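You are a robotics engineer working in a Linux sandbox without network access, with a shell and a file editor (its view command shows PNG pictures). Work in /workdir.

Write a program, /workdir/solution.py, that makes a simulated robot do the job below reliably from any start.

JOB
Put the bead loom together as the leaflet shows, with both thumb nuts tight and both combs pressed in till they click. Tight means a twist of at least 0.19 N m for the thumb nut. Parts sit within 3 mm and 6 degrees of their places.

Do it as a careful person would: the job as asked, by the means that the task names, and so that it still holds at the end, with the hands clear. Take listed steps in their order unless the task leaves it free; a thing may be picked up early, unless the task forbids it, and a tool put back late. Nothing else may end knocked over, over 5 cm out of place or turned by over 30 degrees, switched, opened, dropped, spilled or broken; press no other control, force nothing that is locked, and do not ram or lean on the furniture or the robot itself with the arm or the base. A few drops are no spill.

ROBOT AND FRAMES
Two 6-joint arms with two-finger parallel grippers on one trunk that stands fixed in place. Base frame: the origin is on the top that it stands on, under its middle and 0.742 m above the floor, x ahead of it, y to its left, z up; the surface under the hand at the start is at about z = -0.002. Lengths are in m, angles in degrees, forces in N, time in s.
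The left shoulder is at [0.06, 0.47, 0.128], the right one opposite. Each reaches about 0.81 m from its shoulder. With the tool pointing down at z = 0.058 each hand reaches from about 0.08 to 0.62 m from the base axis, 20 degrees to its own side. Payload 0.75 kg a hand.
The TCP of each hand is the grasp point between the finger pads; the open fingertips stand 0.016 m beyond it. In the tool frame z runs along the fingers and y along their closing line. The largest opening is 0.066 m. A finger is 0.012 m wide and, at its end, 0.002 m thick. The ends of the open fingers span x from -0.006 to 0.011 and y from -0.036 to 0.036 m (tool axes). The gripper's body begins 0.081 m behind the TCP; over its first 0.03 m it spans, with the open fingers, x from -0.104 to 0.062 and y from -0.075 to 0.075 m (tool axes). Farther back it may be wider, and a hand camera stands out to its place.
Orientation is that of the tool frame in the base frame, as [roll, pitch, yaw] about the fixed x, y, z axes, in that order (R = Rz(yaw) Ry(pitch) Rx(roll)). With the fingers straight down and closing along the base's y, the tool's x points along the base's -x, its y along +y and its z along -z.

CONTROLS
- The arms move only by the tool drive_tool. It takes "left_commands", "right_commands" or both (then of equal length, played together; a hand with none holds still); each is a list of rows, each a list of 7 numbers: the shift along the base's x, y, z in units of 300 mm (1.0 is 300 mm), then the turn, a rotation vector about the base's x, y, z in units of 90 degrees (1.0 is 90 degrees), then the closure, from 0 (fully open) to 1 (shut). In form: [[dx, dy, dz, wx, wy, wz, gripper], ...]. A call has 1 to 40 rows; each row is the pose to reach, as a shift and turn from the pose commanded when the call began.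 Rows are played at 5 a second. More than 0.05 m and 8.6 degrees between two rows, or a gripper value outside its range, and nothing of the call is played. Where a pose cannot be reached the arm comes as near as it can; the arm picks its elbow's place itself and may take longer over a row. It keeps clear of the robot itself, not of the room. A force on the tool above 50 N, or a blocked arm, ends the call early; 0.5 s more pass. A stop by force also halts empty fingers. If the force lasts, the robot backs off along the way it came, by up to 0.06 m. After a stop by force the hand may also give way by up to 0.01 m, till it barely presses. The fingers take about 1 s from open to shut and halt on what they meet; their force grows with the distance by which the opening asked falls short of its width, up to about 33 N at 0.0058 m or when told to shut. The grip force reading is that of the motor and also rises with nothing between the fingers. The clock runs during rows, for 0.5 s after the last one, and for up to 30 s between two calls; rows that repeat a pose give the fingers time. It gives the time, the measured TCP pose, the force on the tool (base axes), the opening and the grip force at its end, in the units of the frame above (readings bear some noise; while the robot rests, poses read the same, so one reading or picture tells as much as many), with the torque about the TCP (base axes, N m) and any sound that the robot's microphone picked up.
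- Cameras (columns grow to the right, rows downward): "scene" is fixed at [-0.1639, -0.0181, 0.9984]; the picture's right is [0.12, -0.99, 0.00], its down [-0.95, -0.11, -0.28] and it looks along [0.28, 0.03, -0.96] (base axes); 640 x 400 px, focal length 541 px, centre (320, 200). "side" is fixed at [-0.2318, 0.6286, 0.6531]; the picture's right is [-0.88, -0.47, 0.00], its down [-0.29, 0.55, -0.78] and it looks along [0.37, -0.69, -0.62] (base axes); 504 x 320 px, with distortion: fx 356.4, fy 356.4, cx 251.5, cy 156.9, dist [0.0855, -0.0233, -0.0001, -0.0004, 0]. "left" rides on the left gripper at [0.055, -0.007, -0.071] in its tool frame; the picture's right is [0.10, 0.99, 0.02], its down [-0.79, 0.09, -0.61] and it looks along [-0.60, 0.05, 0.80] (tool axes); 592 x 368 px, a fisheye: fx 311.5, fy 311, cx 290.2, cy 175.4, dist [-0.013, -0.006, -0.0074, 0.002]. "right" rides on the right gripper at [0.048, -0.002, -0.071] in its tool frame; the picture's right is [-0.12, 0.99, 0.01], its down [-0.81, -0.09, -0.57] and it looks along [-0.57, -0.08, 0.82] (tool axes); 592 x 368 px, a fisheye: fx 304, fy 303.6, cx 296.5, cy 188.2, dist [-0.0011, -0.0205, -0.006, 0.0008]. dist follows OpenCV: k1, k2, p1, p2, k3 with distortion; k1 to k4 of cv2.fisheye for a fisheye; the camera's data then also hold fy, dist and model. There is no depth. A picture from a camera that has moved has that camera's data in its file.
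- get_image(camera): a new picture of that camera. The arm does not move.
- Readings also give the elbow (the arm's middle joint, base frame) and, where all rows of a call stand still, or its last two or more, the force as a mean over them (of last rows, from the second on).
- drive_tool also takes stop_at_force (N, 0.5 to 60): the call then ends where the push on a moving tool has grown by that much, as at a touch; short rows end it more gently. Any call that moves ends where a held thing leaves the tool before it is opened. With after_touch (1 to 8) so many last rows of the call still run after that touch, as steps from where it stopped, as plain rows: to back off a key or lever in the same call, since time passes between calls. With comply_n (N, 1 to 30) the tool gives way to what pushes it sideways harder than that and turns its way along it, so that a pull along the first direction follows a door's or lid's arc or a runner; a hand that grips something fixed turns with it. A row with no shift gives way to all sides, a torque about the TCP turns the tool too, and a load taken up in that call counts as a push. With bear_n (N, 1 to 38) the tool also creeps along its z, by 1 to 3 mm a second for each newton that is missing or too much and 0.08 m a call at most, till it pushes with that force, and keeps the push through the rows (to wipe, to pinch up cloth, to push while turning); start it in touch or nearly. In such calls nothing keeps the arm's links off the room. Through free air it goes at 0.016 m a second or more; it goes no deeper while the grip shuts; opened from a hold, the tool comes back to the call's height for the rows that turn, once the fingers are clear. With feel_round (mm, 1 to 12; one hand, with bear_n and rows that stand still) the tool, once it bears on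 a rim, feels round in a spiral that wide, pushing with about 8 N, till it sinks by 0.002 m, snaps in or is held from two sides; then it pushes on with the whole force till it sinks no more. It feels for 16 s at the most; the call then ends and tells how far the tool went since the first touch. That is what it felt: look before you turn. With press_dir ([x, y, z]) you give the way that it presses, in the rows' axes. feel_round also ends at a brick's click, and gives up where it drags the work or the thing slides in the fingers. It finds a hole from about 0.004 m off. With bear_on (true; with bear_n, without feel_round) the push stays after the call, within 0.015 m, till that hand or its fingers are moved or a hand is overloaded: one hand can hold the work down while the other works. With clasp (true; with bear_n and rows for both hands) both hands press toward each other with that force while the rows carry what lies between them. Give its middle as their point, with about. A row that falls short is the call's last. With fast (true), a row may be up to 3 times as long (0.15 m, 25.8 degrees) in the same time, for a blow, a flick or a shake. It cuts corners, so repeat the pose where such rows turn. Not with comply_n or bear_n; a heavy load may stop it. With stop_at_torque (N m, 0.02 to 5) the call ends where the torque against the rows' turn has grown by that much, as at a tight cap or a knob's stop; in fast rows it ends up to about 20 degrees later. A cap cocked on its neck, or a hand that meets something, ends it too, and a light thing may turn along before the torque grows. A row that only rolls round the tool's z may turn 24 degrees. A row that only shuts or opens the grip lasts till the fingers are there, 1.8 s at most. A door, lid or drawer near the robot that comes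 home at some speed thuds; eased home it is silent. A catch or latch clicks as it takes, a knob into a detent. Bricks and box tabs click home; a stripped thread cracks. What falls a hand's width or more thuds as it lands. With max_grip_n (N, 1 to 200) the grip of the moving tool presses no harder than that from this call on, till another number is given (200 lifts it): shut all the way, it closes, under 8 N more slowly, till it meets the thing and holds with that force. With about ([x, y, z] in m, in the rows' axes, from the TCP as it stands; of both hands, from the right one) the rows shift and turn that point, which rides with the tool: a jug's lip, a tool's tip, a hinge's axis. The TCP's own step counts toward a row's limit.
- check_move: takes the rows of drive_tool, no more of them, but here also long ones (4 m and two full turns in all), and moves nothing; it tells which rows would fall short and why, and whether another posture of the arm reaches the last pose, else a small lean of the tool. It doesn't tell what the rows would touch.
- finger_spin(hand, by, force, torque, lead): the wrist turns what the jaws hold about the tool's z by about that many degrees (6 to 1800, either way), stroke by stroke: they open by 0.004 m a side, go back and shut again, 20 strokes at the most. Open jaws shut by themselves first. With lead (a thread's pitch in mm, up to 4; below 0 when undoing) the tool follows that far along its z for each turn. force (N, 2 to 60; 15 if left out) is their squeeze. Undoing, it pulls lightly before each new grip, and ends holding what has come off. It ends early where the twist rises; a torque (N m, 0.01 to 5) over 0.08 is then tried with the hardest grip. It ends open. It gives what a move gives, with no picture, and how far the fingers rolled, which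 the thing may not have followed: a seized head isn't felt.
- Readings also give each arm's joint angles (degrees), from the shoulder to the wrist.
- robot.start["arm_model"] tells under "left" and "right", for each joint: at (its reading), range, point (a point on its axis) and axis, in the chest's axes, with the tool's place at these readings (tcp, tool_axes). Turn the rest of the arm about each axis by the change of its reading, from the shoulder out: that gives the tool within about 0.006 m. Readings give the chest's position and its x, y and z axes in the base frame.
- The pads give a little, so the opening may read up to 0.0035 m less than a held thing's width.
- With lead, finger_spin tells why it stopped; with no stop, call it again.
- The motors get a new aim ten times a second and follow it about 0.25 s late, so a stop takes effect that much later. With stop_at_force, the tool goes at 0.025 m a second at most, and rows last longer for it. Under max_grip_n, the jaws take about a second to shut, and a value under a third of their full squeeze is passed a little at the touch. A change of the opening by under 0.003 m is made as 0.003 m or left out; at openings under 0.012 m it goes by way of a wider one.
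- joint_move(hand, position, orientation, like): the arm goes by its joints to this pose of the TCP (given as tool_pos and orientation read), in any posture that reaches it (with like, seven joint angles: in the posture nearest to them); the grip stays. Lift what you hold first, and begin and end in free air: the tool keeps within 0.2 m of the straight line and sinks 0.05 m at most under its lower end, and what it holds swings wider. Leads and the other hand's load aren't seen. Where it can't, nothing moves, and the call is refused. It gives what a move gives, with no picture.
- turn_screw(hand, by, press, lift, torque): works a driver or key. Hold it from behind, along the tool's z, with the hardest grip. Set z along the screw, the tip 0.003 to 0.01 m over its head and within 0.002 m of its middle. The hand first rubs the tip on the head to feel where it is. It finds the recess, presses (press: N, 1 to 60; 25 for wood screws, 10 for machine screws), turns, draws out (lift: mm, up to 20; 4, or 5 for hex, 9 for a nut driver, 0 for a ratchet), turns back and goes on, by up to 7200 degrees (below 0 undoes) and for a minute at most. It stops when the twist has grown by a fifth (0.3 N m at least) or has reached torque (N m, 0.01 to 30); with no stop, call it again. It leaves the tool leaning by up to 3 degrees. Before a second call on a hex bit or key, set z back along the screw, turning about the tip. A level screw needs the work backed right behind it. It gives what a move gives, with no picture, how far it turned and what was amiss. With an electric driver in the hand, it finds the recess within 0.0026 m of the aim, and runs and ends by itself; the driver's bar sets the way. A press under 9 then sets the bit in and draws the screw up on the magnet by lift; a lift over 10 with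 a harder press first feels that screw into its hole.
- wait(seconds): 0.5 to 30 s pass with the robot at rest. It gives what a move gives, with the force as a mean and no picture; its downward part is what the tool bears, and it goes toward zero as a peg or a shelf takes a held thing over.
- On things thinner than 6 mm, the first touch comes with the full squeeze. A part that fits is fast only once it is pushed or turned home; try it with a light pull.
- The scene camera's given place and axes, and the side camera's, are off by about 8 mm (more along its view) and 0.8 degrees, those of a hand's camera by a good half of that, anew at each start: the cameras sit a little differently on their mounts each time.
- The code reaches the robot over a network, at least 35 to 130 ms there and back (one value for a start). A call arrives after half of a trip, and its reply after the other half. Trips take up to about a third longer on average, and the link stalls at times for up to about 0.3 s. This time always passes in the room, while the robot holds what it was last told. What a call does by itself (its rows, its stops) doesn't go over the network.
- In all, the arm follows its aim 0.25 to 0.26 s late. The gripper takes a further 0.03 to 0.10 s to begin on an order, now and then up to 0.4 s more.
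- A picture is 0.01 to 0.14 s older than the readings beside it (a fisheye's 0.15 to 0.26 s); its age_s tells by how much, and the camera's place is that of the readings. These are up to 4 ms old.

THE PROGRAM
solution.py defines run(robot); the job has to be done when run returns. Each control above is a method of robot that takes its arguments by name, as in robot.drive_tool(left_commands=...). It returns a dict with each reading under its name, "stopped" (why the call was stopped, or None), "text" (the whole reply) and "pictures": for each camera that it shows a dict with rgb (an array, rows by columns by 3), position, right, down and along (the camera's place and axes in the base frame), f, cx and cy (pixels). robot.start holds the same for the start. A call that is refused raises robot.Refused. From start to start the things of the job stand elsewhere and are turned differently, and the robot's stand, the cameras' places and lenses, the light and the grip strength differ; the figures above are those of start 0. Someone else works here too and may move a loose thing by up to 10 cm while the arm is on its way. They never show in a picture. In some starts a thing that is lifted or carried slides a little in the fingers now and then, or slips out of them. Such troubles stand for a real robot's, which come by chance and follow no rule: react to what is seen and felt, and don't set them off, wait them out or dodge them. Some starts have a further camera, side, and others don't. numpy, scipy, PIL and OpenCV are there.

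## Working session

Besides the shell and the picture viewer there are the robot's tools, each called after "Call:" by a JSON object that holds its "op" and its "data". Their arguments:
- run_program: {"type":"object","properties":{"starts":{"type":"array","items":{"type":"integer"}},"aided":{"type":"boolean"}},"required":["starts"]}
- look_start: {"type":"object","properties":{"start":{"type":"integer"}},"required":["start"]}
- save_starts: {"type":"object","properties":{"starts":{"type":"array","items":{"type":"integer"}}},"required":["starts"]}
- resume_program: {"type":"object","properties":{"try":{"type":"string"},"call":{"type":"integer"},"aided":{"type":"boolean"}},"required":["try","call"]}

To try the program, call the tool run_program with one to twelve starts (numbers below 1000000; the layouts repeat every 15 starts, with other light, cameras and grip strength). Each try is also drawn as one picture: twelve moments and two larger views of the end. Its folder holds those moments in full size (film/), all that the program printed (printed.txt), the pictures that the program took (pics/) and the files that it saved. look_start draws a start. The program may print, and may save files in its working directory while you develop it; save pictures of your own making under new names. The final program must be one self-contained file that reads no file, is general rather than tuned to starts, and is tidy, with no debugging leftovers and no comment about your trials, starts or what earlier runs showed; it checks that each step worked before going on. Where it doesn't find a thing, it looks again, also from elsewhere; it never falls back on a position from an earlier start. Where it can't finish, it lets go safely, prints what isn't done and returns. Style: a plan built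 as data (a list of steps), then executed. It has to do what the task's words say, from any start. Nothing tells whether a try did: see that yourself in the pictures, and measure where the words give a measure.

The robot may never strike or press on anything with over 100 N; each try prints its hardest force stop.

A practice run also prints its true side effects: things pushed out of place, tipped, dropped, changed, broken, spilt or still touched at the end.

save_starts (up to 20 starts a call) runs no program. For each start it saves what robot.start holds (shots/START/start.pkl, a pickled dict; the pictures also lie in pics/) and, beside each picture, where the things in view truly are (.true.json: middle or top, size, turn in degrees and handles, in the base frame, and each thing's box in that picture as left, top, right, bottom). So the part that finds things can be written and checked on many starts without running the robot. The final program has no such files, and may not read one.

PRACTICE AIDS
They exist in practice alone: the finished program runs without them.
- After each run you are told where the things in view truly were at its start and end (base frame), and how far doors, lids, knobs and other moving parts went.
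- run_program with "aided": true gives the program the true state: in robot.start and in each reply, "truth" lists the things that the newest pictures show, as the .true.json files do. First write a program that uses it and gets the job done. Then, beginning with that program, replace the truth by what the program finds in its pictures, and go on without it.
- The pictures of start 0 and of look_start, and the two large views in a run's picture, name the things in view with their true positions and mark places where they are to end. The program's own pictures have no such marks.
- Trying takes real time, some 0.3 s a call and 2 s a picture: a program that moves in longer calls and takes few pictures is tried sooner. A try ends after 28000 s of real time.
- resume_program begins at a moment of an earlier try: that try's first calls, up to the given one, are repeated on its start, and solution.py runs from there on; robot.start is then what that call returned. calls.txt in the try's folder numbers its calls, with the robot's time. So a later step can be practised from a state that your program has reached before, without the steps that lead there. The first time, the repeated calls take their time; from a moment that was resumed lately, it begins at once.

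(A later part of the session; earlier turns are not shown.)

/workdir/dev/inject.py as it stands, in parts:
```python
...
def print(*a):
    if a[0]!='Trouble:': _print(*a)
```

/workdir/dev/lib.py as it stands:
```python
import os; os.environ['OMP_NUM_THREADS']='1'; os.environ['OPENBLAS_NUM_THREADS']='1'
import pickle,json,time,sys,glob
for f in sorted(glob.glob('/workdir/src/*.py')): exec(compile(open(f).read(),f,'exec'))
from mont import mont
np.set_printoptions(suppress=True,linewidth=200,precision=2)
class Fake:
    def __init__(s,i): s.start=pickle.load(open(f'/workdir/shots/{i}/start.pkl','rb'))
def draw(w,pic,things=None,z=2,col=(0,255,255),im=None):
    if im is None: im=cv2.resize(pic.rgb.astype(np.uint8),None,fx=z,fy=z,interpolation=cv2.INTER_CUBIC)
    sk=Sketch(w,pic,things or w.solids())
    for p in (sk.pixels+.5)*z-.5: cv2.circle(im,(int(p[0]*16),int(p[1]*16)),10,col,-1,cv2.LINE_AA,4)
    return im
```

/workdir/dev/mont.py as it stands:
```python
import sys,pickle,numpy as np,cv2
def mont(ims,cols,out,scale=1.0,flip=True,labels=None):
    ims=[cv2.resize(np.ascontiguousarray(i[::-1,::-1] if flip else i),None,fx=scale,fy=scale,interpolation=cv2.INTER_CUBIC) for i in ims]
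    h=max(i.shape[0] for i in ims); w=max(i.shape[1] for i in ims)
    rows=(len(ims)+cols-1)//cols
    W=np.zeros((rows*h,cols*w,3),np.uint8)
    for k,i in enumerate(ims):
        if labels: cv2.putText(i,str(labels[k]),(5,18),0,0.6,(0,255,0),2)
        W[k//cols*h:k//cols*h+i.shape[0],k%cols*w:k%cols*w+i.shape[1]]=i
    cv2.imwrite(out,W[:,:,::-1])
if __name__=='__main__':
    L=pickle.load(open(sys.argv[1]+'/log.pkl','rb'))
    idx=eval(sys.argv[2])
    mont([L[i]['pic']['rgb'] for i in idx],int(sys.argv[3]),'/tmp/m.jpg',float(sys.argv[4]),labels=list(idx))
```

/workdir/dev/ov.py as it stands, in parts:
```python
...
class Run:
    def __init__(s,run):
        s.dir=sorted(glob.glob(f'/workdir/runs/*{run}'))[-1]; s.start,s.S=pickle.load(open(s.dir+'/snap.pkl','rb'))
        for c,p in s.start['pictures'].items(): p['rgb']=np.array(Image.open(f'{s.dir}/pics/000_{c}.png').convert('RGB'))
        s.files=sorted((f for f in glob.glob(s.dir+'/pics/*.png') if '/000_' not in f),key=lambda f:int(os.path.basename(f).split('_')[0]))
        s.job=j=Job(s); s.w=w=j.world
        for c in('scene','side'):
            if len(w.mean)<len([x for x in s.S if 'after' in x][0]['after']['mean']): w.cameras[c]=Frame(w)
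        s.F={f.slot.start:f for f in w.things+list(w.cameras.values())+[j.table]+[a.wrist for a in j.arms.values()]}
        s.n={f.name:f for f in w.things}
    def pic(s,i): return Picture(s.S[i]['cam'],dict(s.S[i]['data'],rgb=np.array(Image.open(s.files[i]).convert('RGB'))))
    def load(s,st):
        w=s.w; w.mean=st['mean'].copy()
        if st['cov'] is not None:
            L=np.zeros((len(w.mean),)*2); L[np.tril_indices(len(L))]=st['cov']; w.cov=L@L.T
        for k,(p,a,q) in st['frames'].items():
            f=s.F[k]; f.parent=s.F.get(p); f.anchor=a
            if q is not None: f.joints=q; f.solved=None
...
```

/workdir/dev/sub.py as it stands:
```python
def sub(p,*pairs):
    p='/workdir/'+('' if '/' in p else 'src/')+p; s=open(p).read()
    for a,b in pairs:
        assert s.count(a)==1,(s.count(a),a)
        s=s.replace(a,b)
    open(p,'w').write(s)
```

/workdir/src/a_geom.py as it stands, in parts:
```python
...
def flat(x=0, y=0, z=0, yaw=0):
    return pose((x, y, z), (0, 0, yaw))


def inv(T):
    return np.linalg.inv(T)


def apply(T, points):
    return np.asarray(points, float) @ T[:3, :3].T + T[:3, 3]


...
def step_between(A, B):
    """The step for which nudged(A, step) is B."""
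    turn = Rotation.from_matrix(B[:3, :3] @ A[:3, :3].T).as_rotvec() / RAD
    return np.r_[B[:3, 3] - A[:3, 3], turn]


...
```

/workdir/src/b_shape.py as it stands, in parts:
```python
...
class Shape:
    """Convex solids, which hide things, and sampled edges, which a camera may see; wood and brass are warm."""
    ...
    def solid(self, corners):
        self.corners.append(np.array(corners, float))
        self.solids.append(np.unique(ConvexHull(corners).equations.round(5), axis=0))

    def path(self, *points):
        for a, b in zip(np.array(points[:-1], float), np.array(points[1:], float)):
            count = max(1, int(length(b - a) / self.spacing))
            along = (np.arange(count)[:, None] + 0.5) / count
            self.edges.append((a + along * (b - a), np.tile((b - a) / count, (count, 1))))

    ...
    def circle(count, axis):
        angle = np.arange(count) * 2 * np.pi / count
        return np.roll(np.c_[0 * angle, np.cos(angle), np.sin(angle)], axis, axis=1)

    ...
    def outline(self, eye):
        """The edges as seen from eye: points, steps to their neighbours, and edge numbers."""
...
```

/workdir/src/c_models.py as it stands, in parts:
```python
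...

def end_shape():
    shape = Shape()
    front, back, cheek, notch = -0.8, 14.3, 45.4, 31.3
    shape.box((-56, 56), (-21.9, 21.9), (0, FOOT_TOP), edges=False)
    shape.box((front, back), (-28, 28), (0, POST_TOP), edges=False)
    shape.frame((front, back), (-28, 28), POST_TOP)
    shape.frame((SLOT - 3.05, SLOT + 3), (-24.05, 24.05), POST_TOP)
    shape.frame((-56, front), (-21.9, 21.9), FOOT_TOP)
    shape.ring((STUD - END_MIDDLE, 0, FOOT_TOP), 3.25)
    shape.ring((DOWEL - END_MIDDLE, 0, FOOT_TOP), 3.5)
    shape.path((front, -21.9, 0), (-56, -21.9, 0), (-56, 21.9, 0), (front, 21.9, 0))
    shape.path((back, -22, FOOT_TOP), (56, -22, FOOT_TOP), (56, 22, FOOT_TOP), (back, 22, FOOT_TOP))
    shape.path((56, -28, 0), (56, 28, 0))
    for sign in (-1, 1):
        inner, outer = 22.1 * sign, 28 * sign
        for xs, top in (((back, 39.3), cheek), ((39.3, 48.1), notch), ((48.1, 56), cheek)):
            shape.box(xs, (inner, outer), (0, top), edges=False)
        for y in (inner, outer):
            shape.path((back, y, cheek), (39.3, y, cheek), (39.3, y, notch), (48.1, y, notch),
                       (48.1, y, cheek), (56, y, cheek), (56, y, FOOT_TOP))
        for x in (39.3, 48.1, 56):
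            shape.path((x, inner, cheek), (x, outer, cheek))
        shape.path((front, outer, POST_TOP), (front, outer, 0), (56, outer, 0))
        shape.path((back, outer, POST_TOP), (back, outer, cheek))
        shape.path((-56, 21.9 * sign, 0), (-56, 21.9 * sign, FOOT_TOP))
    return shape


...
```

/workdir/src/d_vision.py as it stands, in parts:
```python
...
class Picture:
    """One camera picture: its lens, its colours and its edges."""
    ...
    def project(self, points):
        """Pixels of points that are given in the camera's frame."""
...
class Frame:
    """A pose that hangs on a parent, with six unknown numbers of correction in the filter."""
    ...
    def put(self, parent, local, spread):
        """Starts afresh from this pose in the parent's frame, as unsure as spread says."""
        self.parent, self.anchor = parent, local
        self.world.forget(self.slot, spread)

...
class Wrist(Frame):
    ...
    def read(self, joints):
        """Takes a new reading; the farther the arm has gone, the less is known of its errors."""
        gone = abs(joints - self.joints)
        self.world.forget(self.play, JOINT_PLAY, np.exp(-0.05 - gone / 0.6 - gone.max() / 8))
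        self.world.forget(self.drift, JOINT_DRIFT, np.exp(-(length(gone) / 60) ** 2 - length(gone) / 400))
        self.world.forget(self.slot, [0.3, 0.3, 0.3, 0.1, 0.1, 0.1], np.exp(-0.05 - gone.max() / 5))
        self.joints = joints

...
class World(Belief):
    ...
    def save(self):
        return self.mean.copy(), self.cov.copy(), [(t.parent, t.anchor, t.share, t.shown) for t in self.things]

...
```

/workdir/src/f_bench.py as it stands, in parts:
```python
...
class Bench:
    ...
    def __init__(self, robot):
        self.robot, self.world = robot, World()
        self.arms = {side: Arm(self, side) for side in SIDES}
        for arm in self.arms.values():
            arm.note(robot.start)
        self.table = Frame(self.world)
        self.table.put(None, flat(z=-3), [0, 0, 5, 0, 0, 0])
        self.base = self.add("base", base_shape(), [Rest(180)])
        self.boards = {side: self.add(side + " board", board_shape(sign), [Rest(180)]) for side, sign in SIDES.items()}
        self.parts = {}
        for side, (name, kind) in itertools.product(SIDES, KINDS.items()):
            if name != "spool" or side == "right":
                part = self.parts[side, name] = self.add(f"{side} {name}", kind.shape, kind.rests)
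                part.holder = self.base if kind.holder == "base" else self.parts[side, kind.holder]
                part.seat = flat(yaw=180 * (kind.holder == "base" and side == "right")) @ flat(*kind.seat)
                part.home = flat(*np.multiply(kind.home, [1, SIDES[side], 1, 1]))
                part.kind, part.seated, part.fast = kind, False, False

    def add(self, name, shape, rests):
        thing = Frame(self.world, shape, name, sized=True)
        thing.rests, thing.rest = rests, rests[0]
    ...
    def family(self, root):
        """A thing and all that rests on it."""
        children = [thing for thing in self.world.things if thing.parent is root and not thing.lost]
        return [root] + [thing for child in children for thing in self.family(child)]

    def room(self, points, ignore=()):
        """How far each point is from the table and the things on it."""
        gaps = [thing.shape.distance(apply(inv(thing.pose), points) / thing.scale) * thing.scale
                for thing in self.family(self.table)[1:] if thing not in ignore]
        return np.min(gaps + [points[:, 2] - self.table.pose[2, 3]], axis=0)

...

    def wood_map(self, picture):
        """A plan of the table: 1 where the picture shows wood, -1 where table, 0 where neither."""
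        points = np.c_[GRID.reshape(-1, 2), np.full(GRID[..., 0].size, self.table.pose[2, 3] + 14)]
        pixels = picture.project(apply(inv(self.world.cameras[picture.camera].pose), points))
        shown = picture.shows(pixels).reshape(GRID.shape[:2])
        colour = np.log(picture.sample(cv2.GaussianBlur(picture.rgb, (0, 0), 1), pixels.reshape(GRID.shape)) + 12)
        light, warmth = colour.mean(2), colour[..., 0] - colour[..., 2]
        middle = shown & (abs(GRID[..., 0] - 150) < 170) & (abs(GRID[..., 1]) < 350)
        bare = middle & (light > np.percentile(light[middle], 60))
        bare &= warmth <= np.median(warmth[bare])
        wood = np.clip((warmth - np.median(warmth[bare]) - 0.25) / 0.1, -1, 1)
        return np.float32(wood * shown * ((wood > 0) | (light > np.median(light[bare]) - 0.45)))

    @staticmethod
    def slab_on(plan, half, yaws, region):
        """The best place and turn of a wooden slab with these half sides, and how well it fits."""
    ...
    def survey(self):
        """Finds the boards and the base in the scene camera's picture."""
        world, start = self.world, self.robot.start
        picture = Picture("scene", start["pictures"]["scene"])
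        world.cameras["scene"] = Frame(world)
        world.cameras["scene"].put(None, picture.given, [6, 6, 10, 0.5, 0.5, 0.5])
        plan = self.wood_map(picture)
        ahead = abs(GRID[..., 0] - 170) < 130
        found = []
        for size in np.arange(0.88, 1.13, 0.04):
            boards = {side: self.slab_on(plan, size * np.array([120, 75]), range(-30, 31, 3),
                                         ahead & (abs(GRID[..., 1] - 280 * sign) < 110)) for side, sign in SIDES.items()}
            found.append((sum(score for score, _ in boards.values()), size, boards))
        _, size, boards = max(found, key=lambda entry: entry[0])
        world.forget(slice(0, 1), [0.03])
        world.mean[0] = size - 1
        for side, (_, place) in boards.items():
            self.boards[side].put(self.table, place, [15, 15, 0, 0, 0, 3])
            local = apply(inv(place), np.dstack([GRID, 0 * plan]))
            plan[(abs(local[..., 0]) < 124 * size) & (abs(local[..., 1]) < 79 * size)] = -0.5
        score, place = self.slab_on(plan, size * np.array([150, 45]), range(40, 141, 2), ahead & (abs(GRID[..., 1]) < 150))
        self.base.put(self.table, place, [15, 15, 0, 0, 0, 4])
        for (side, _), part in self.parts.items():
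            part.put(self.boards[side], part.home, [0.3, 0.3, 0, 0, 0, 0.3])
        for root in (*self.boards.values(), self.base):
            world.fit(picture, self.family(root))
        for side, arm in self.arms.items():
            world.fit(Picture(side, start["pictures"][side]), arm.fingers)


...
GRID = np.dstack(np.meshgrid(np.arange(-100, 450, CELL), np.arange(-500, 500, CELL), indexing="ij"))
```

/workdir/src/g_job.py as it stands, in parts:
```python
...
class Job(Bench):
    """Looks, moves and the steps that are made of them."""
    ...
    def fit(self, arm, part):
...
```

```bash
cd /workdir && python3 dev/br.py 015_start35 "STEP fit right end" "STEP fit left" vf | cut -c1-420 | head -22; echo; sed -n 805,812p runs/015_start36/trace.txt | cut -c1-150; python3 dev/br.py 015_start37 "STEP fit left comb" "STEP fit right roller" v | tail -42 | sed -E 's/ M-?[0-9.]+ / /' | cut -c1-150 | tr '\n' ' '; cd dev; python3 ov.py 015_start36 "[38]" b; cp /tmp/m.jpg /tmp/m1.jpg
```

```text
STEP fit right end | c | chose 17.0 81.7 0.0 0.0 | 
6:12 (179.2,-246.1,121.2) F(-1,1,5) M-0.01 w65.9  | P2 | fit 0.45 chi 10 s=1.021 base:0.70/116 Rboard:0.86/186 Rend:0.24/501 Rcomb:0.73/106 (0.9s) | fit 0.71 chi 9 s=1.023 base:0.68/114 Rboard:0.89/189 Rend:0.72/509 Rcomb:0.73/107 (0.9s) | look right end 0.7 2 | 
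8:4 (174.0,-249.3,93.1) F(2,-0,5) M-0.02 w31.0  | P3 | fit 0.35 chi 5 s=1.023 base:0.68/11 Rboard:0.88/168 Rend:0.11/530 Rcomb:0.64/118 Rspool:0.67/44 (1.4s) | fit 0.37 chi 7 s=1.023 base:0.76/11 Rboard:0.90/170 Rend:0.14/513 Rcomb:0.64/118 Rspool:0.68/44 (2.4s) | fit 0.61 chi 19 s=1.022 base:0.75/11 Rboard:0.81/184 Rend:0.65/525 Rcomb:0.61/118 Rspool:0.67/44 (2.7s) | look right end 0.6 3 | 
10:8 (140.5,-263.6,88.4) F(8,6,7) M0.01 w30.1  | 
11:2 (134.9,-264.8,88.2) F(1,1,2) M0.02 w30.6  | 
12:6 (137.4,-264.2,74.7) F(6,-5,20) M0.12 w23.7  | 
13:2 (137.6,-264.1,74.0) F(6,-10,22) M0.2 w23.2  | 
TROUBLE the hand met something | 
STEP fit right end | 
14:6 (134.1,-264.0,105.7) F(1,1,-6) M-0.02 w24.5  | 
15:1 (134.1,-264.0,106.0) F(1,1,-6) M-0.02 w65.9  | c | chose 11.1 78.6 0.0 0.0 | 
17:4 (133.7,-267.1,119.3) F(2,3,-6) M-0.05 w65.9  | P4 | fit 0.27 chi 102 s=1.022 base:0.44/91 Rboard:0.69/197 Rend:0.11/481 Rnut:0.65/76 Rcomb:0.66/115 Rroller:0.84/56 Rspool:0.67/144 (1.0s) | fit 0.41 chi 78 s=1.025 base:0.38/92 Rboard:0.77/206 Rend:0.33/486 Rnut:0.65/76 Rcomb:0.69/114 Rroller:0.89/56 Rspool:0.72/144 (1.5s) | fit 0.54 chi 90 s=1.026 base:0.39/92 Rboard:0.84/195 Rend:0.67/482 Rnut:0.67/75 Rcomb:0.62
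19:5 (102.0,-268.2,92.9) F(0,0,5) M0.04 w30.9  | P5 | fit 0.67 chi 21 s=1.029 base:0.31/45 Rboard:0.82/148 Rend:0.74/538 Rnut:0.73/106 Rcomb:0.61/129 Rroller:0.90/100 Rspool:0.79/105 (1.0s) | look right end 0.7 1 | 
21:3 (103.7,-269.0,82.4) F(-0,0,5) M0.01 w30.9  | 
22:4 (104.3,-268.4,69.9) F(-0,-1,4) M0.03 w23.8  | 
23:1 max_grip_n=200 (104.4,-268.4,69.9) F(1,0,3) M0.04 w14.7  | 
24:5 (104.7,-268.7,85.3) F(0,2,-7) M0.01 w14.7  | 
25:3 (104.6,-269.2,98.7) F(-0,1,-8) M-0.02 w14.7  | P6 | fit 0.74 chi 7 s=1.029 base:0.29/18 Rboard:0.88/126 Rnut:0.74/104 Rcomb:0.66/112 Rroller:0.87/97 Rspool:0.77/120 (0.9s) | look 0.8 1 | fit 0.73 chi 1 s=1.031 Rend:0.75/559 (0.5s) | look right end 0.7 1 | in hand [-0.1 -0.1 -0.9 0.1 -0.1 0.1] | c | chose 0.2 -7.4 0.2 0.0 | 
28:18 (130.0,-96.7,102.9) F(-0,1,4) M0.06 w14.7  | P7 | fit 0.58 chi 16 s=1.028 base:0.78/114 Rboard:0.62/109 Rspool:0.26/31 (0.4s) | look base 0.8 1 | fit 0.71 chi 0 s=1.028 Rend:0.73/561 (0.3s) | look right end 0.7 1 | 
30:6 (107.8,-96.4,107.1) F(1,1,2) M0.02 w14.7  | 
31:3 (107.9,-95.7,101.6) F(-1,0,4) M-0.03 w14.7  | P8 | fit 0.72 chi 8 s=1.028 base:0.88/258 Rboard:0.59/124 Rcomb:0.36/15 Rroller:0.37/8 (0.6s) | look base 0.9 1 | fit 0.74 chi 0 s=1.028 Rend:0.75/561 (0.2s) | look right end 0.8 1 | hover [-0.2 1.8 22.4 0.6 -0.2 0.5] | 

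373  left=12 t=566.1 p=[0.0474, 0.2908, 0.0847] F=[-1.2, -1.2, 4.2] Mz=-0.03 w=0.0655  
    # short [-1.1  -0.59 -1.73]
374 image left pic 38
      fit 0.25 chi 20 s=1.052 base:0.67/93 Lend:0.65/109 Lboard:0.20/250 Lnut:0.09/137 Lcomb:0.37/130 Lroller:0.15/95 (0.6s)
      fit 0.27 chi 21 s=1.052 base:0.65/97 Lend:0.66/109 Lboard:0.21/250 Lnut:0.12/137 Lcomb:0.38/131 Lroller:0.20/94 (0.8s)
      fit 0.32 chi 24 s=1.052 base:0.69/96 Lend:0.66/109 Lboard:0.20/246 Lnut:0.52/135 Lcomb:0.36/130 Lroller:0.15/94 (0.9s)
    # look left nut -0.05 3
    # TROUBLE the left nut is not where it was
652:4 (197.7,113.7,121.0) F(0,-2,5) w3.8  |  653:4 (197.3,115.6,113.6) F(1,-2,3) w3.8  | P61 | look base 0.7 1 | look left comb 0.7 1 | hover [0.5 0.2 11.4 -0.0 -0.2 -0.0] |  655:2 (196.8,115.6,113.6) F(-1,3,-1) w3.8  | trimmed [-0.1 0.2 11.4 -0.1 0.0 -0.0] |  656:3 (196.9,114.5,109.6) F(-3,6,-1) w3.8  | sink 4.1 [-0.2 -0.8] |  657:3 (197.3,115.6,106.7) F(-2,5,-1) w3.8  | sink 7.0 [0.2 0.6] |  658:3 (196.8,114.8,105.5) F(-1,4,2) w3.8  | sink 8.2 [-0.4 -0.2] |  659:3 (197.2,115.2,102.5) F(-2,3,3) w3.8  | sink 11.3 [-0.1 0.4] |  660:3 (197.1,115.7,102.4) F(4,-7,5) w3.8  | sink 11.3 [-0.1 0.1] |  661:5 (197.0,115.6,102.1) F(0,-3,20) w3.8  | sink 11.6 [-0.2 -0.1] | touch [-0.2 -0.1 -0.2 -0.6 -0.2 -0.1] | P62 | look base 0.7 1 | look left comb 0. 663:1 (197.2,115.8,97.3) F(-1,1,7) w13.6  |  664:6 (195.9,115.5,131.3) F(-1,1,-6) w13.8  |  665:1 (194.8,115.5,132.1) F(-2,2,-7) w65.4  | P63 | look base 0.7 1 | seated 0.7 164.8 [0.5 -0.1 0.4] |  STEP click left comb |  667:4 (195.8,115.7,142.5) F(-2,2,-7) w65.4  | P64 | look base 0.7 1 | seated 0.7 155.2 [0.4 -0.1 0.4] |  669:1 max_grip_n=200 (195.9,115.7,142.5) F(0,2,-5) w0.0  |  670:8 (198.2,115.1,118.8) F(0,-2,5) w0.0  |  671:2 (197.0,115.9,118.9)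 F(0,-0,-0) w0.0  |  672:2 (197.8,115.1,118.9) F(0,0,-1) w0.0  |  673:5 (197.3,113.1,113.3) F(1,-3,9) w0.0  |  674:3 (197.1,112.3,113.0) F(0,-5,12) w0.0  | pressed 14 12.1 [-0.7 -3.0 -0.7] |  675:3 (197.1,112.4,112.8) F(1,-9,17) w0.0  | pressed 20 17.4 [-0.7 -2.9 -0.9] |  676:3 (196.9,112.9,111.8) F(1,-7,23) w0.0  | pressed 26 23.2 [-0.9 -2.4 -1.9] |  677:3 (196.8,112.9,111.8) F(2,-7,29) w0.0  | pressed 32 29.0 [-1.0 -2.4 -1.9] |  678:3 (196.7,112.7,111.7) F(3,-13,40) w0.0  | pressed 38 39.7 [-1.1 -2.6 -1.9] |  679:3 (196.6,112.7,111.7) F(3,-12,40) w0.0  | pressed 44 40.0 [-1.2 -2.6 -2.0] |  680:1 (197.4,114.8,112.0) F(-2,7,3) w0.0  |  681:6 (197.0,114.3,144.6) F(-1,0,-7) w0.0  |  682:1 (196.9,113.4,146.3) F(-0,-1,-5) w66.0  | P65 | look base 0.7 1 | seated 0.5 151.7 [0.5 0.0 0.6] |  TROUBLE the left comb did not click |  STEP click left comb |  684:6 (196.4,114.8,181.6) F(-0,0,-6) w66.0  |  685:1 (196.4,114.8,181.6) F(0,0,-6) w66.0  |  686:6 (197.6,114.0,143.8) F(0,-2,5) w66.0  | P66 | look base 0.7 1 | seated 0.5 154.3 [0.5 0.1 0.6] |  688:1 max_grip_n=200 (197.2,114.9,140.3) F(2,-4,4) w0.0  |  689:7 (196.3,116.2,117.3) F(0,-1,5) w0.0  |  690:2 (197.2,115.4,117.2) F(-0,0,-2) w0.0  |  691:5 (196.8,115.2,112.0) F(-1,-1,8) w0.0  |  692:3 (196.8,114.8,112.0) F(-2,4,9) w0.0  | pressed 14 9.4 [-0.8 -0.7 -1.3] |  693:3 (196.6,114.7,111.9) F(-1,-0,19) w0.0 ['heard: snap'] | pressed 20 18.6 [-1.0 -0.8 -1.4] |  694:1 (196.5,114.7,112.0) F(-1,-1,11) w0.0  |  695:5 (196.3,115.9,147.2) F(-0,1,-7) w0.0  |  696:1 (196.3,115.1,148.9) F(1,-2,-5) w66.0  | P67 | look base 0.7 1 | seated 0.5 150.3 [0.5 0.1 0.7] 
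```

View /tmp/m1.jpg

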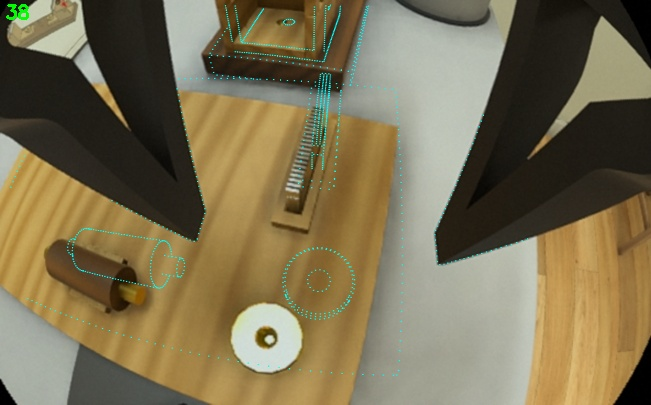

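```bash
cd /workdir/dev && cat > t7.py <<'E'
from lib import *
ims=[]
for i in (0,7):
    f=Fake(i); j=Job(f); j.survey(); w=j.world
    t=[x for x in json.load(open(f'/workdir/shots/{i}/pics/000_scene.true.json'))['things'] if 'leaf' in x['name']][0]
    T=flat(t['centre'][0]*1e3,t['centre'][1]*1e3,t['foot_top_z'][0]*1e3,t['yaw']+90)@flat(-96.5)
    for c in ('scene','side','left'):
        if c not in f.start['pictures']: continue
        p=Picture(c,f.start['pictures'][c]); im=p.rgb.astype(np.uint8).copy()
        for d,col in ((193,(255,0,0)),(134,(0,255,0))):
            s=Shape(8); s.path((0,-210,0),(0,210,0),(d,210,265),(d,-210,265),(0,-210,0))
            for u in p.project(apply(inv(p.given)@T,s.outline(np.zeros(3))[0])): cv2.circle(im,tuple(int(x) for x in u),1,col,-1)
        ims.append(cv2.resize(im,(592,368)))
mont(ims,3,'/tmp/m.jpg',1)
E
python3 t7.py
```

```text
(no output)
```

View /tmp/m.jpg

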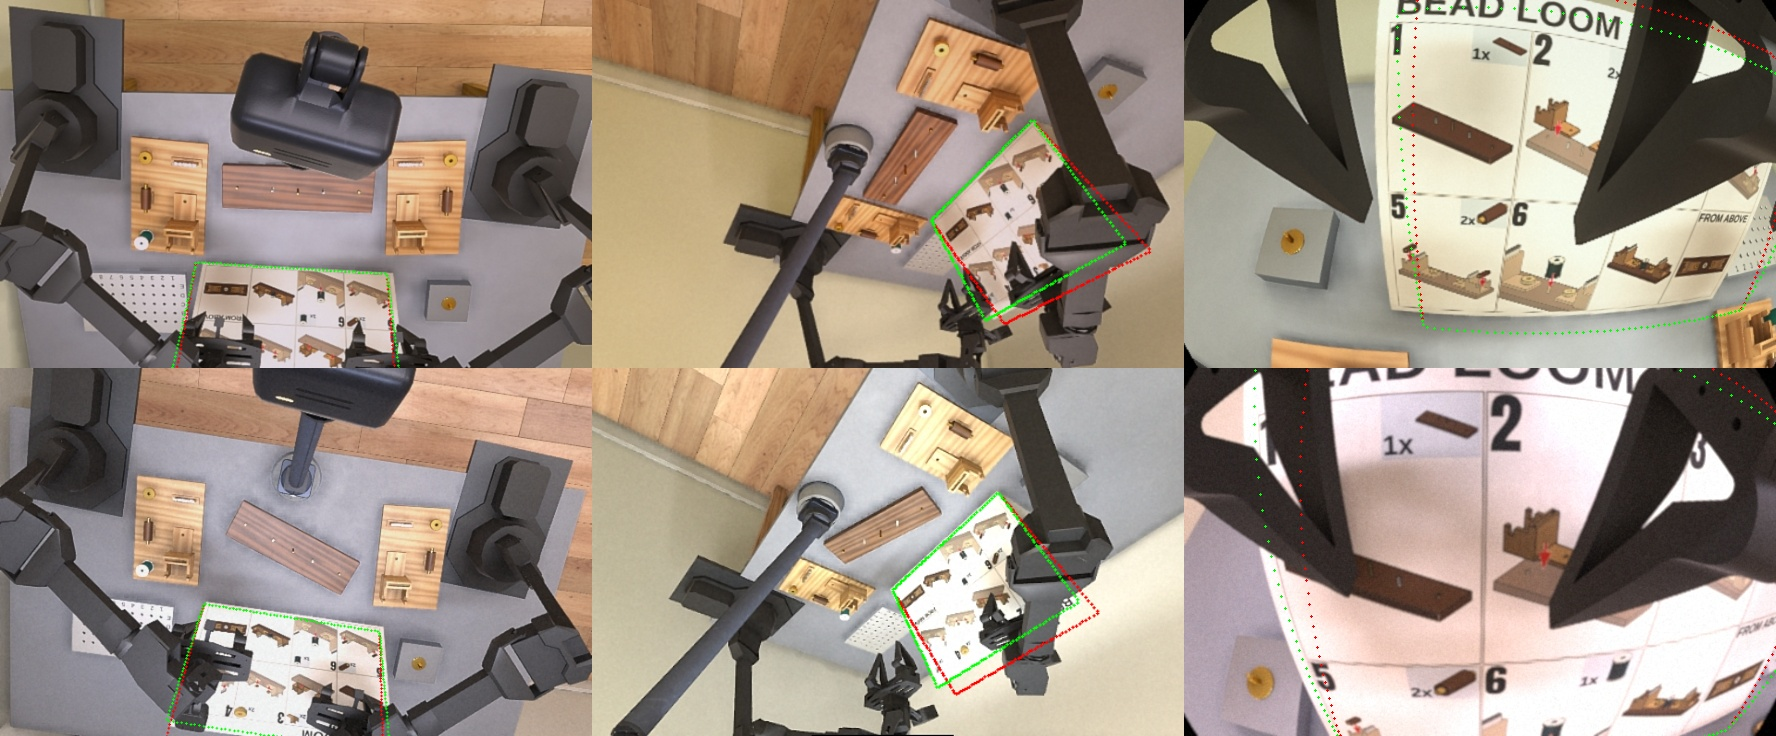

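```bash
cd /workdir/dev && python3 - <<'E'
from sub import sub
sub('c_models.py',("""def end_shape():""",'''def leaflet_shape():
    """The leaflet on its stand, from the middle of its lower edge."""
    shape = Shape(4)
    shape.solid([(x, y, z) for x, z in ((0, 0), (134, 265), (193, 0)) for y in (-210, 210)])
    shape.path((67, -210, 132), (0, -210, 0), (0, 210, 0), (67, 210, 132))
    return shape


def end_shape():'''))
sub('f_bench.py',("""                part.kind, part.seated, part.fast = kind, False, False
""","""                part.kind, part.seated, part.fast = kind, False, False
        self.world.cameras["scene"] = Frame(self.world)
        self.leaflet = Frame(self.world, leaflet_shape(), "leaflet")
"""),
("""        world.cameras["scene"] = Frame(world)
""",""),
("""for thing in self.family(self.table)[1:] if thing not in ignore]""","""for thing in [self.leaflet] + self.family(self.table)[1:] if thing not in ignore]"""),
("""        for root in (*self.boards.values(), self.base):
""","""        _, place = self.slab_on(paper, (30, 210), range(-20, 21, 2), (GRID[..., 0] > 250) & (abs(GRID[..., 1]) < 150))
        self.leaflet.put(self.table, place @ flat(-30), [10, 40, 0, 0, 0, 3])
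        for root in (*self.boards.values(), self.base, self.leaflet):
"""),
('''    def wood_map(self, picture):
        """A plan of the table: 1 where the picture shows wood, -1 where table, 0 where neither."""''','''    def plans(self, picture):
        """Two plans of the table: 1 where the picture shows wood, or paper; -1 where table; 0 where it is dark."""'''),
("""        return np.float32(wood * shown * ((wood > 0) | (light > np.median(light[bare]) - 0.45)))
""","""        light -= np.median(light[bare])
        paper = np.clip(np.maximum((light - 0.15) / 0.1, wood + 1), -1, 1)
        return np.float32([wood, paper]) * (shown & ((wood > 0) | (light > -0.45)))
"""),
("plan = self.wood_map(picture)","plan, paper = self.plans(picture)"))
E
cat > t7.py <<'E'
from lib import *
def one(i):
    f=Fake(i); j=Job(f); j.survey(); w=j.world
    t=[x for x in json.load(open(f'/workdir/shots/{i}/pics/000_scene.true.json'))['things'] if 'leaf' in x['name']][0]
    T=flat(t['centre'][0]*1e3,t['centre'][1]*1e3,t['foot_top_z'][0]*1e3,t['yaw']+90)@flat(-96.5)
    return f"{i} {step_between(T,j.leaflet.anchor)[[0,1,5]].round()} {step_between(T,j.leaflet.pose)[[0,1,5]].round()} {j.leaflet.share:.2f}"
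import multiprocessing as mp
print('\n'.join(mp.Pool(2).map(one,range(15))))
E
python3 t7.py
```

```text
0 [-2. 40.  3.] [ 0. 11.  1.] 0.94
1 [ -7. -11.  -2.] [-7.  8.  0.] 0.94
2 [-14.  42.  -7.] [-11.  18.  -0.] 0.75
3 [-11.  -9.   1.] [-11. -10.  -0.] 0.88
4 [ 7. -7.  1.] [ 6. -2.  0.] 0.97
5 [15. -7.  3.] [ 6. 12.  0.] 0.93
6 [ -0. -18.   0.] [-4. -3.  0.] 0.90
7 [ -9. -16.   1.] [-10.   3.   1.] 0.94
8 [  8. -13.   3.] [ 1. 13.  1.] 0.98
9 [-40.  51. -28.] [-40.  51. -28.] 0.00
10 [ 26. -16.  11.] [15. 11.  1.] 0.94
11 [-1. 20.  1.] [-2.  3.  0.] 0.95
12 [  6. -59.  11.] [ -7. -16.   1.] 0.96
13 [10.  4.  3.] [4. 6. 0.] 0.95
14 [ 13. -17.   3.] [ 6. -7. -1.] 0.96
```

```bash
cd /workdir/dev && python3 - <<'E'
from lib import *
ims=[]
for i in (0,2,7,9,10,12):
    f=Fake(i); j=Job(f); p=Picture('scene',f.start['pictures']['scene']); j.world.cameras['scene'].put(None,p.given,np.ones(6))
    a,b=j.plans(p); ims.append(np.uint8(np.dstack([b,b,b])*127+128))
mont(ims,3,'/tmp/m.jpg',1)
E
```

```text
(no output)
```

View /tmp/m.jpg

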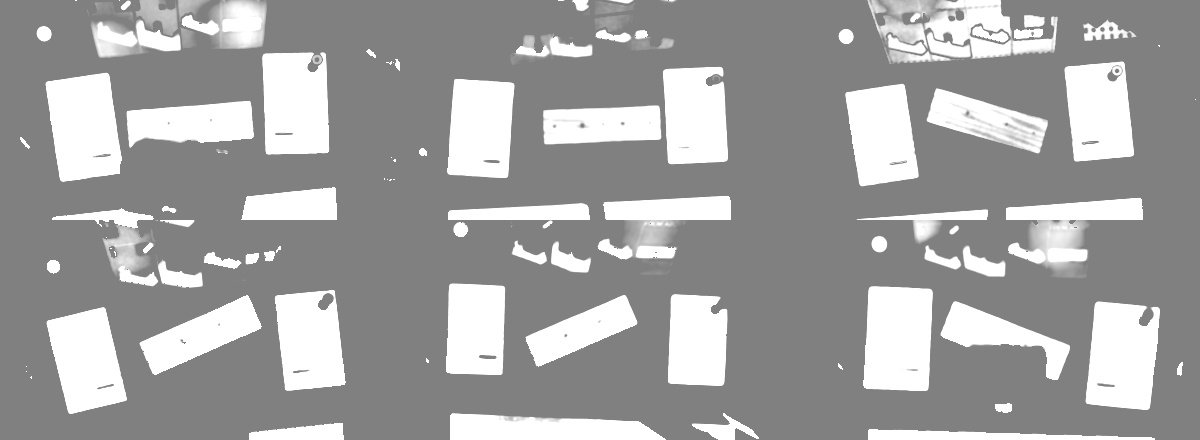

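```bash
cd /workdir/dev && python3 - <<'E'
from sub import sub
sub('f_bench.py',
("""        _, place = self.slab_on(paper, (30, 210), range(-20, 21, 2), (GRID[..., 0] > 250) & (abs(GRID[..., 1]) < 150))
        self.leaflet.put(self.table, place @ flat(-30), [10, 40, 0, 0, 0, 3])
""","""        x, y, _ = sum(board.middle for board in self.boards.values()) / 2
        self.leaflet.put(self.table, flat(x + 160, y), [22, 35, 0, 0, 0, 4])
"""),
('''    def plans(self, picture):
        """Two plans of the table: 1 where the picture shows wood, or paper; -1 where table; 0 where it is dark."""''','''    def wood_map(self, picture):
        """A plan of the table: 1 where the picture shows wood, -1 where table, 0 where neither."""'''),
("""        light -= np.median(light[bare])
        paper = np.clip(np.maximum((light - 0.15) / 0.1, wood + 1), -1, 1)
        return np.float32([wood, paper]) * (shown & ((wood > 0) | (light > -0.45)))
""","""        return np.float32(wood * shown * ((wood > 0) | (light > np.median(light[bare]) - 0.45)))
"""),
("plan, paper = self.plans(picture)","plan = self.wood_map(picture)"),
("""        for root in (*self.boards.values(), self.base, self.leaflet):
            world.fit(picture, self.family(root))
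""","""        for root in (*self.boards.values(), self.base):
            world.fit(picture, self.family(root))
        world.fit(picture, [self.leaflet], enough=0.85, count=10)
"""))
E
python3 t7.py
```

```text
0 [-5. -9. -3.] [1. 9. 1.] 0.94
1 [-14. -25.  -2.] [-8.  7.  0.] 0.94
2 [-17.  36.  -7.] [-10.  19.  -0.] 0.75
3 [-4.  3.  1.] [-10.  -9.  -0.] 0.89
4 [12. 13.  5.] [ 6. -2.  0.] 0.97
5 [ 2. 33.  3.] [ 4. 13.  0.] 0.93
6 [-4. -5.  0.] [-6. -2.  0.] 0.91
7 [-14. -43.  -3.] [-11.   2.   1.] 0.94
8 [-25.  -3.  -1.] [-3. 13.  0.] 0.98
9 [-7. 17. -8.] [-6.  2. -0.] 0.92
10 [17. 22.  1.] [11. 11.  0.] 0.94
11 [-6. 31.  1.] [-3.  3.  0.] 0.95
12 [-23. -39.   1.] [-13. -17.   0.] 0.96
13 [ 4. 19.  3.] [2. 6. 0.] 0.95
14 [  0. -13.   3.] [ 4. -7. -1.] 0.96
```

```bash
cd /workdir/dev && python3 - <<'E'
import re
s=open('ov.py').read()
s=s.replace("""        for c in('scene','side'):
            if len(w.mean)<len([x for x in s.S if 'after' in x][0]['after']['mean']): w.cameras[c]=Frame(w)
""","""        t=[x for x in json.load(open(f"/workdir/shots/{int(s.dir.split('start')[-1])%15}/pics/000_scene.true.json"))['things'] if 'leaf' in x['name']][0]
        j.leaflet.put(j.table,flat(t['centre'][0]*1e3,t['centre'][1]*1e3,0,t['yaw']+90)@flat(-96.5),np.zeros(6))
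""")
s=s.replace("""w.mean=st['mean'].copy()
""","""n=len(st['mean']); w.mean=np.pad(st['mean'],(0,len(w.mean)-n))
""").replace("L[np.tril_indices(len(L))]","L[np.tril_indices(n)]")
open('ov.py','w').write(s)
E
python3 lost.py 014 comb 2; python3 ../dev/br.py 014_start26 "INJECT left comb" "STEP fit right roller" v | sed -n 8,24p | cut -c1-200;  python3 - <<'E'
from ov import *
ims=[]
for r,ps in (('014_start20',[73,94,98,99]),('014_start21',[42,46]),('014_start22',[103,114]),('014_start26',[102,103,105,147])):
    R=Run(r)
    for p in ps: ims.append(np.uint8(R.pic(p).rgb))
mont(ims,4,'/tmp/m.jpg',.75)
E
```

```text
20 rcomb: <[45,-221,18] 172 112> TROUBLE the right comb slipped P73 P74 likely 0.33 [-136 -375 -0.23] P75 close [(-inf, 90 likely 0.28 [-112 -375 -0.24] P76 close [(-0.23, 9 P77 P78 likely 0.25 [-45 5.27 -0.97] P79 close [(0.22, 90 likely 0.2 [-63 5.73 1.26] P80 close [(0.13, 90 P81 likely 0.3 [ 39 -365 8.94] P82 close [(0.35, 90 likely 0.29 [ -49 -375 -0.22] P83 close [(0.39, 90 likely 0.29 [ -84 -375 -0.67] P84 close [(0.28, 90 likely 0.29 [ -13 -375 -0.18] P85 close [(0.38, 90 likely 0.28 [ -69 -352 -2.11] P86 close [(0.39, 90 likely 0.26 [ 132 -421 -1.24] P87 close [(0.34, 90 likely 0.26 [ 131 -406 7.63] P88 close [(0.27, 90 likely 0.24 [ 114 -403 0.58] P89 close [(0.35, 90 likely 0.23 [ -59 -365 8.08] P90 close [(0.37, 90 P91 likely 0.3 [-80 48 -0.97] P92 close [(0.32, 90 likely 0.24 [-29 40 -2.04] P93 close [(0.28, 90 P94 close [(0.38, 90 FOUND [ -62 -352 -0.51] -89 89 TROUBLE the hand has no room for the right comb TROUBLE the hand has no room for the right comb 
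20 lcomb: <[99,209,14] -102 90> TROUBLE the left comb slipped P98 likely 0.35 [ 93 208 10] P99 close [(0.41, 90 FOUND [ 93 208 10] -83 94 TROUBLE the hand has no room for the left comb TROUBLE the hand has no room for the left comb

21 rcomb: TROUBLE the right comb slipped P42 P43 P44 P45 P46 likely 0.27 [341 -66 2. ] P47 close [(0.29, 90 likely 0.23 [ 351 -242 11] P48 close [(0.38, 90 P49 likely 0.3 [-32 43 1.06] P50 close [(0.23, 90 P51 P52 P53 close [(0.36, 90 FOUND [ 371 -226 0.69] -89 94 P54 TROUBLE the right comb is not where it was P55 likely 0.37 [ 457 -251 1.3 ] P56 close [(0.38, 90 likely 0.37 [ 347 -177 2.41] P57 close [(0.4, 90) FOUND [ 342 -185 2.69] -87 91 P58 TROUBLE the right comb is not where it was

22 lcomb: <[-13,239,0] -66 90> TROUBLE the left comb slipped P101 P102 P103 P104 P105 likely 0.36 [348 333 -2.16] P106 close [(0.27, 90 likely 0.3 [340 145 -1.35] P107 close [(0.34, 90 likely 0.28 [364 137 -0.81] P108 close [(0.37, 90 P109 likely 0.27 [ 14 -46 -2.4 ] P110 close [(0.31, 90 likely 0.27 [ 32 -60 -1.34] P111 close [(0.33, 90 P112 P113 P114 close [(0.34, 90 FOUND [368 157 -2.4 ] 92 90 P115 TROUBLE the left comb is not where it was P116 likely 0.34 [469 98 -2.51] P117 close [(0.33, 0) likely 0.28 [538 145 -1.95] P118 close [(0.28, 0) P119 likely 0.37 [363 335 -2.44] P120 close [(0.33, 90 likely 0.25 [403 156 -3.66] P121 close [(0.37, 90 likely 0.23 [449 164 -2.58] P122 close [(0.38, 90 likely 0.22 [433 145 -2.46] P123 close [(0.38, 90 P124 likely 0.33 [476 162 -3.02] P125 close [(0.39, 90 FOUND [482 181 -2.31] -92 89 P126 TROUBLE the left comb is not where it was



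26 lcomb: <[116,156,0] -111 90> TROUBLE the left comb slipped P102 likely 0.37 [123 167 7.72] P103 close [(0.39, 0) FOUND [123 167 6.95] 70 13 P104 P105 TROUBLE the fingers missed the left comb P106 likely 0.26 [119 156 -2.41] P107 close [(0.37, 0) P108 P109 likely 0.31 [357 159 1.02] P110 close [(0.41, 90 FOUND [361 165 0.05] 88 91 P111 TROUBLE the left comb is not where it was
347:6 (148.4,188.3,170.6) F(5,-10,3) M0.01 w66.0  | P102 | likely 0.4 [123.1 167.5 7.7] | 
349:8 (126.5,179.3,98.0) F(0,-2,4) M0.03 w66.0  | P103 | close [(0.4, 0), (0.3, 0), (0.3, 0), (0.3, 0), (0.2, 0)] | FOUND [123.9 167.4 7.0] 70.5 13.3 | c | chose 41.9 -19.3 13.3 0.0 | 
352:13 (131.4,182.0,73.1) F(1,-2,5) M-0.04 w66.0  | P104 | look left comb 0.5 3 | 
354:4 (128.5,175.1,45.6) F(2,-1,6) M-0.04 w21.4  | P105 | look left comb 0.5 3 | 
356:3 (124.8,174.0,36.6) F(1,-2,5) M0.0 w21.4  | 
357:4 (123.4,170.9,24.0) F(1,-2,5) M-0.09 w14.4  | 
358:1 max_grip_n=200 (123.3,171.4,23.7) F(0,-2,6) M-0.06 w0.0  | 
TROUBLE the fingers missed the left comb | 
STEP fit left comb | 
359:1 (123.3,171.4,23.7) F(0,0,3) M0.02 w7.9  | 
360:6 (124.9,175.2,58.8) F(1,-0,-9) M0.06 w7.9  | 
361:1 (124.9,175.6,59.8) F(0,2,-7) M0.07 w66.0  | 
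362:18 (127.1,204.9,172.4) F(-1,8,-4) M0.06 w66.0  | P106 | likely 0.3 [119.7 156.2 -2.4] | 
364:9 (127.4,165.6,87.3) F(1,-2,5) M0.01 w66.0  | P107 | close [(0.4, 0), (0.3, 0), (0.3, 0), (0.3, 0), (0.3, 90)] | 
366:10 (125.8,267.1,170.4) F(2,-9,3) M0.0 w66.0  | P108 | 
368:11 (183.1,255.8,171.2) F(-4,7,-4) M-0.05 w66.0  | P109 | likely 0.3 [357.5 159.2 1.0] | 
370:10 (246.6,166.6,91.7) F(0,-2,5) M0.07 w66.0  | P110 | close [(0.4, 90), (0.4, 90), (0.4, 90), (0.3, 90), (0.3, 90)] | FOUND [361.9 165.7 0.1] 88.6 91.5 | c | chose 47.8 -91.4 41.5 1.0 | 
```

View /tmp/m.jpg

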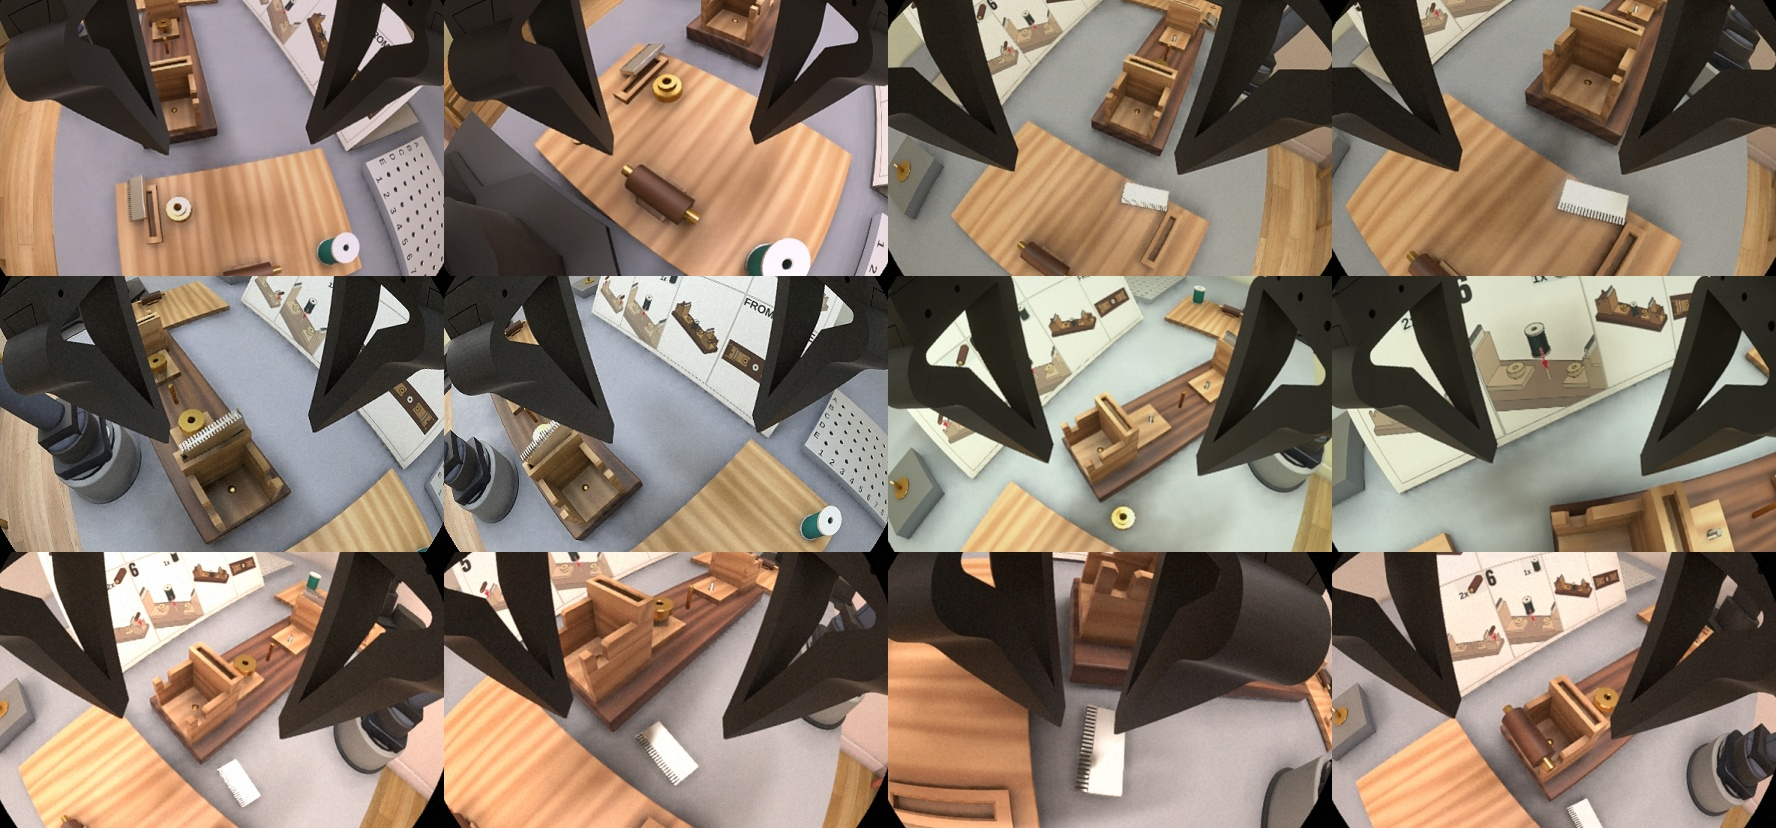

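```bash
cd /workdir/dev && python3 br.py 014_start20 "INJECT left comb" "STEP fit right roller" | sed -n 3,4p | cut -c1-300; grep -A12 "FOUND \[ 93" ../runs/014_start20/trace.txt | cut -c1-220 | head -8; grep -B3 "no room for the right spool" ../runs/014_start23/trace.txt | cut -c1-220 | head -4;  grep -B4 "steps farther" ../runs/014_start22/trace.txt | cut -c1-200 | head -6; grep -B4 "rows must be" ../runs/014_start25/trace.txt | cut -c1-200 | head -6
python3 - <<'E'
from ov import *
R=Run('014_start26'); a=np.uint8(R.pic(105).rgb)[25:175,255:355]; b=np.uint8(R.pic(34).rgb)[85:175,460:550]
R=Run('014_start22'); c=np.uint8(R.pic(66).rgb)[35:125,228:318]; d=np.uint8(R.pic(32).rgb)[25:115,230:320]
m=np.hstack([cv2.resize(x,(x.shape[1]*450//x.shape[0],450),interpolation=cv2.INTER_CUBIC) for x in (a,c,d)]); Image.fromarray(m).save('/tmp/m.jpg')
E
```

```text
STEP fit left comb | P98 | likely 0.3 [93.9 208.9 10.3] | P99 | close [(0.4, 90), (0.4, 90), (0.4, 90), (0.4, 90), (0.4, 90)] | FOUND [93.3 208.5 10.8] -83.4 94.5 | 
TROUBLE the hand has no room for the left comb | 
    # FOUND [ 93.35 208.51  10.84] -83.4 94.49
    # TROUBLE the hand has no room for the left comb
    # STEP fit left comb
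369  left=6 t=1143.2 p=[0.1382, 0.212, 0.1349] F=[-0.4, -0.8, -7.8] Mz=-0.01 w=0.0659  
    # short [-0.79  0.78 -0.62]
370  left=1 t=1144.0 p=[0.1382, 0.212, 0.1349] F=[-0.5, -0.1, -6.8] Mz=0.01 w=0.0659  
    # TROUBLE the hand has no room for the left comb
    # STEP fit left comb
339 check right hand would fall short: row 6, 7 (row 6: the arm would meet the robot's body; short by 0.089 m and 274.0 degrees; no clear posture reaches the la
340 check right hand would fall short: row 6, 7 (row 6: the arm would meet the robot's body; short by 0.088 m and 275.0 degrees; no clear posture reaches the la
341 check right hand would fall short: row 6, 7 (row 6: the arm would meet the robot's body; short by 0.09 m and 272.0 degrees; no clear posture reaches the las
    # TROUBLE the hand has no room for the right spool
271 image left pic 84
      fit 0.54 chi 13 s=0.986 base:0.24/30 Rend:0.66/462 Rboard:0.74/69 Lnut:0.25/93 (0.4s)
      fit 0.61 chi 14 s=0.986 base:0.28/30 Rend:0.67/462 Rboard:0.71/67 Lnut:0.73/79 (0.3s)
    # look left nut 0.65 2
272 drive_tool {'left_commands': 40} REFUSED row 10 steps farther than a row can; nothing moved
    # TROUBLE row 10 steps farther than a row can; nothing moved
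    # seated 0.58 238.57 [ 0.3   0.18 -0.13]
    # seated 0.62 125.54 [ 0.27 -0.4  -0.45]
    # seated 0.57 68.32 [0.11 0.71 0.54]
580  right=12 t=1559.0 p=[0.3515, -0.0786, 0.1286] F=[8.6, 15.4, -0.2] Mz=-0.01 w=0.0659  ['right hand out of reach, approached as far as the arm can: row 1 (row 1: joint 5 at its end (1 is at the sho
581 drive_tool {'right_commands': 0} REFUSED the rows must be a list of 1 to 40 entries
    # TROUBLE the rows must be a list of 1 to 40 entries
```

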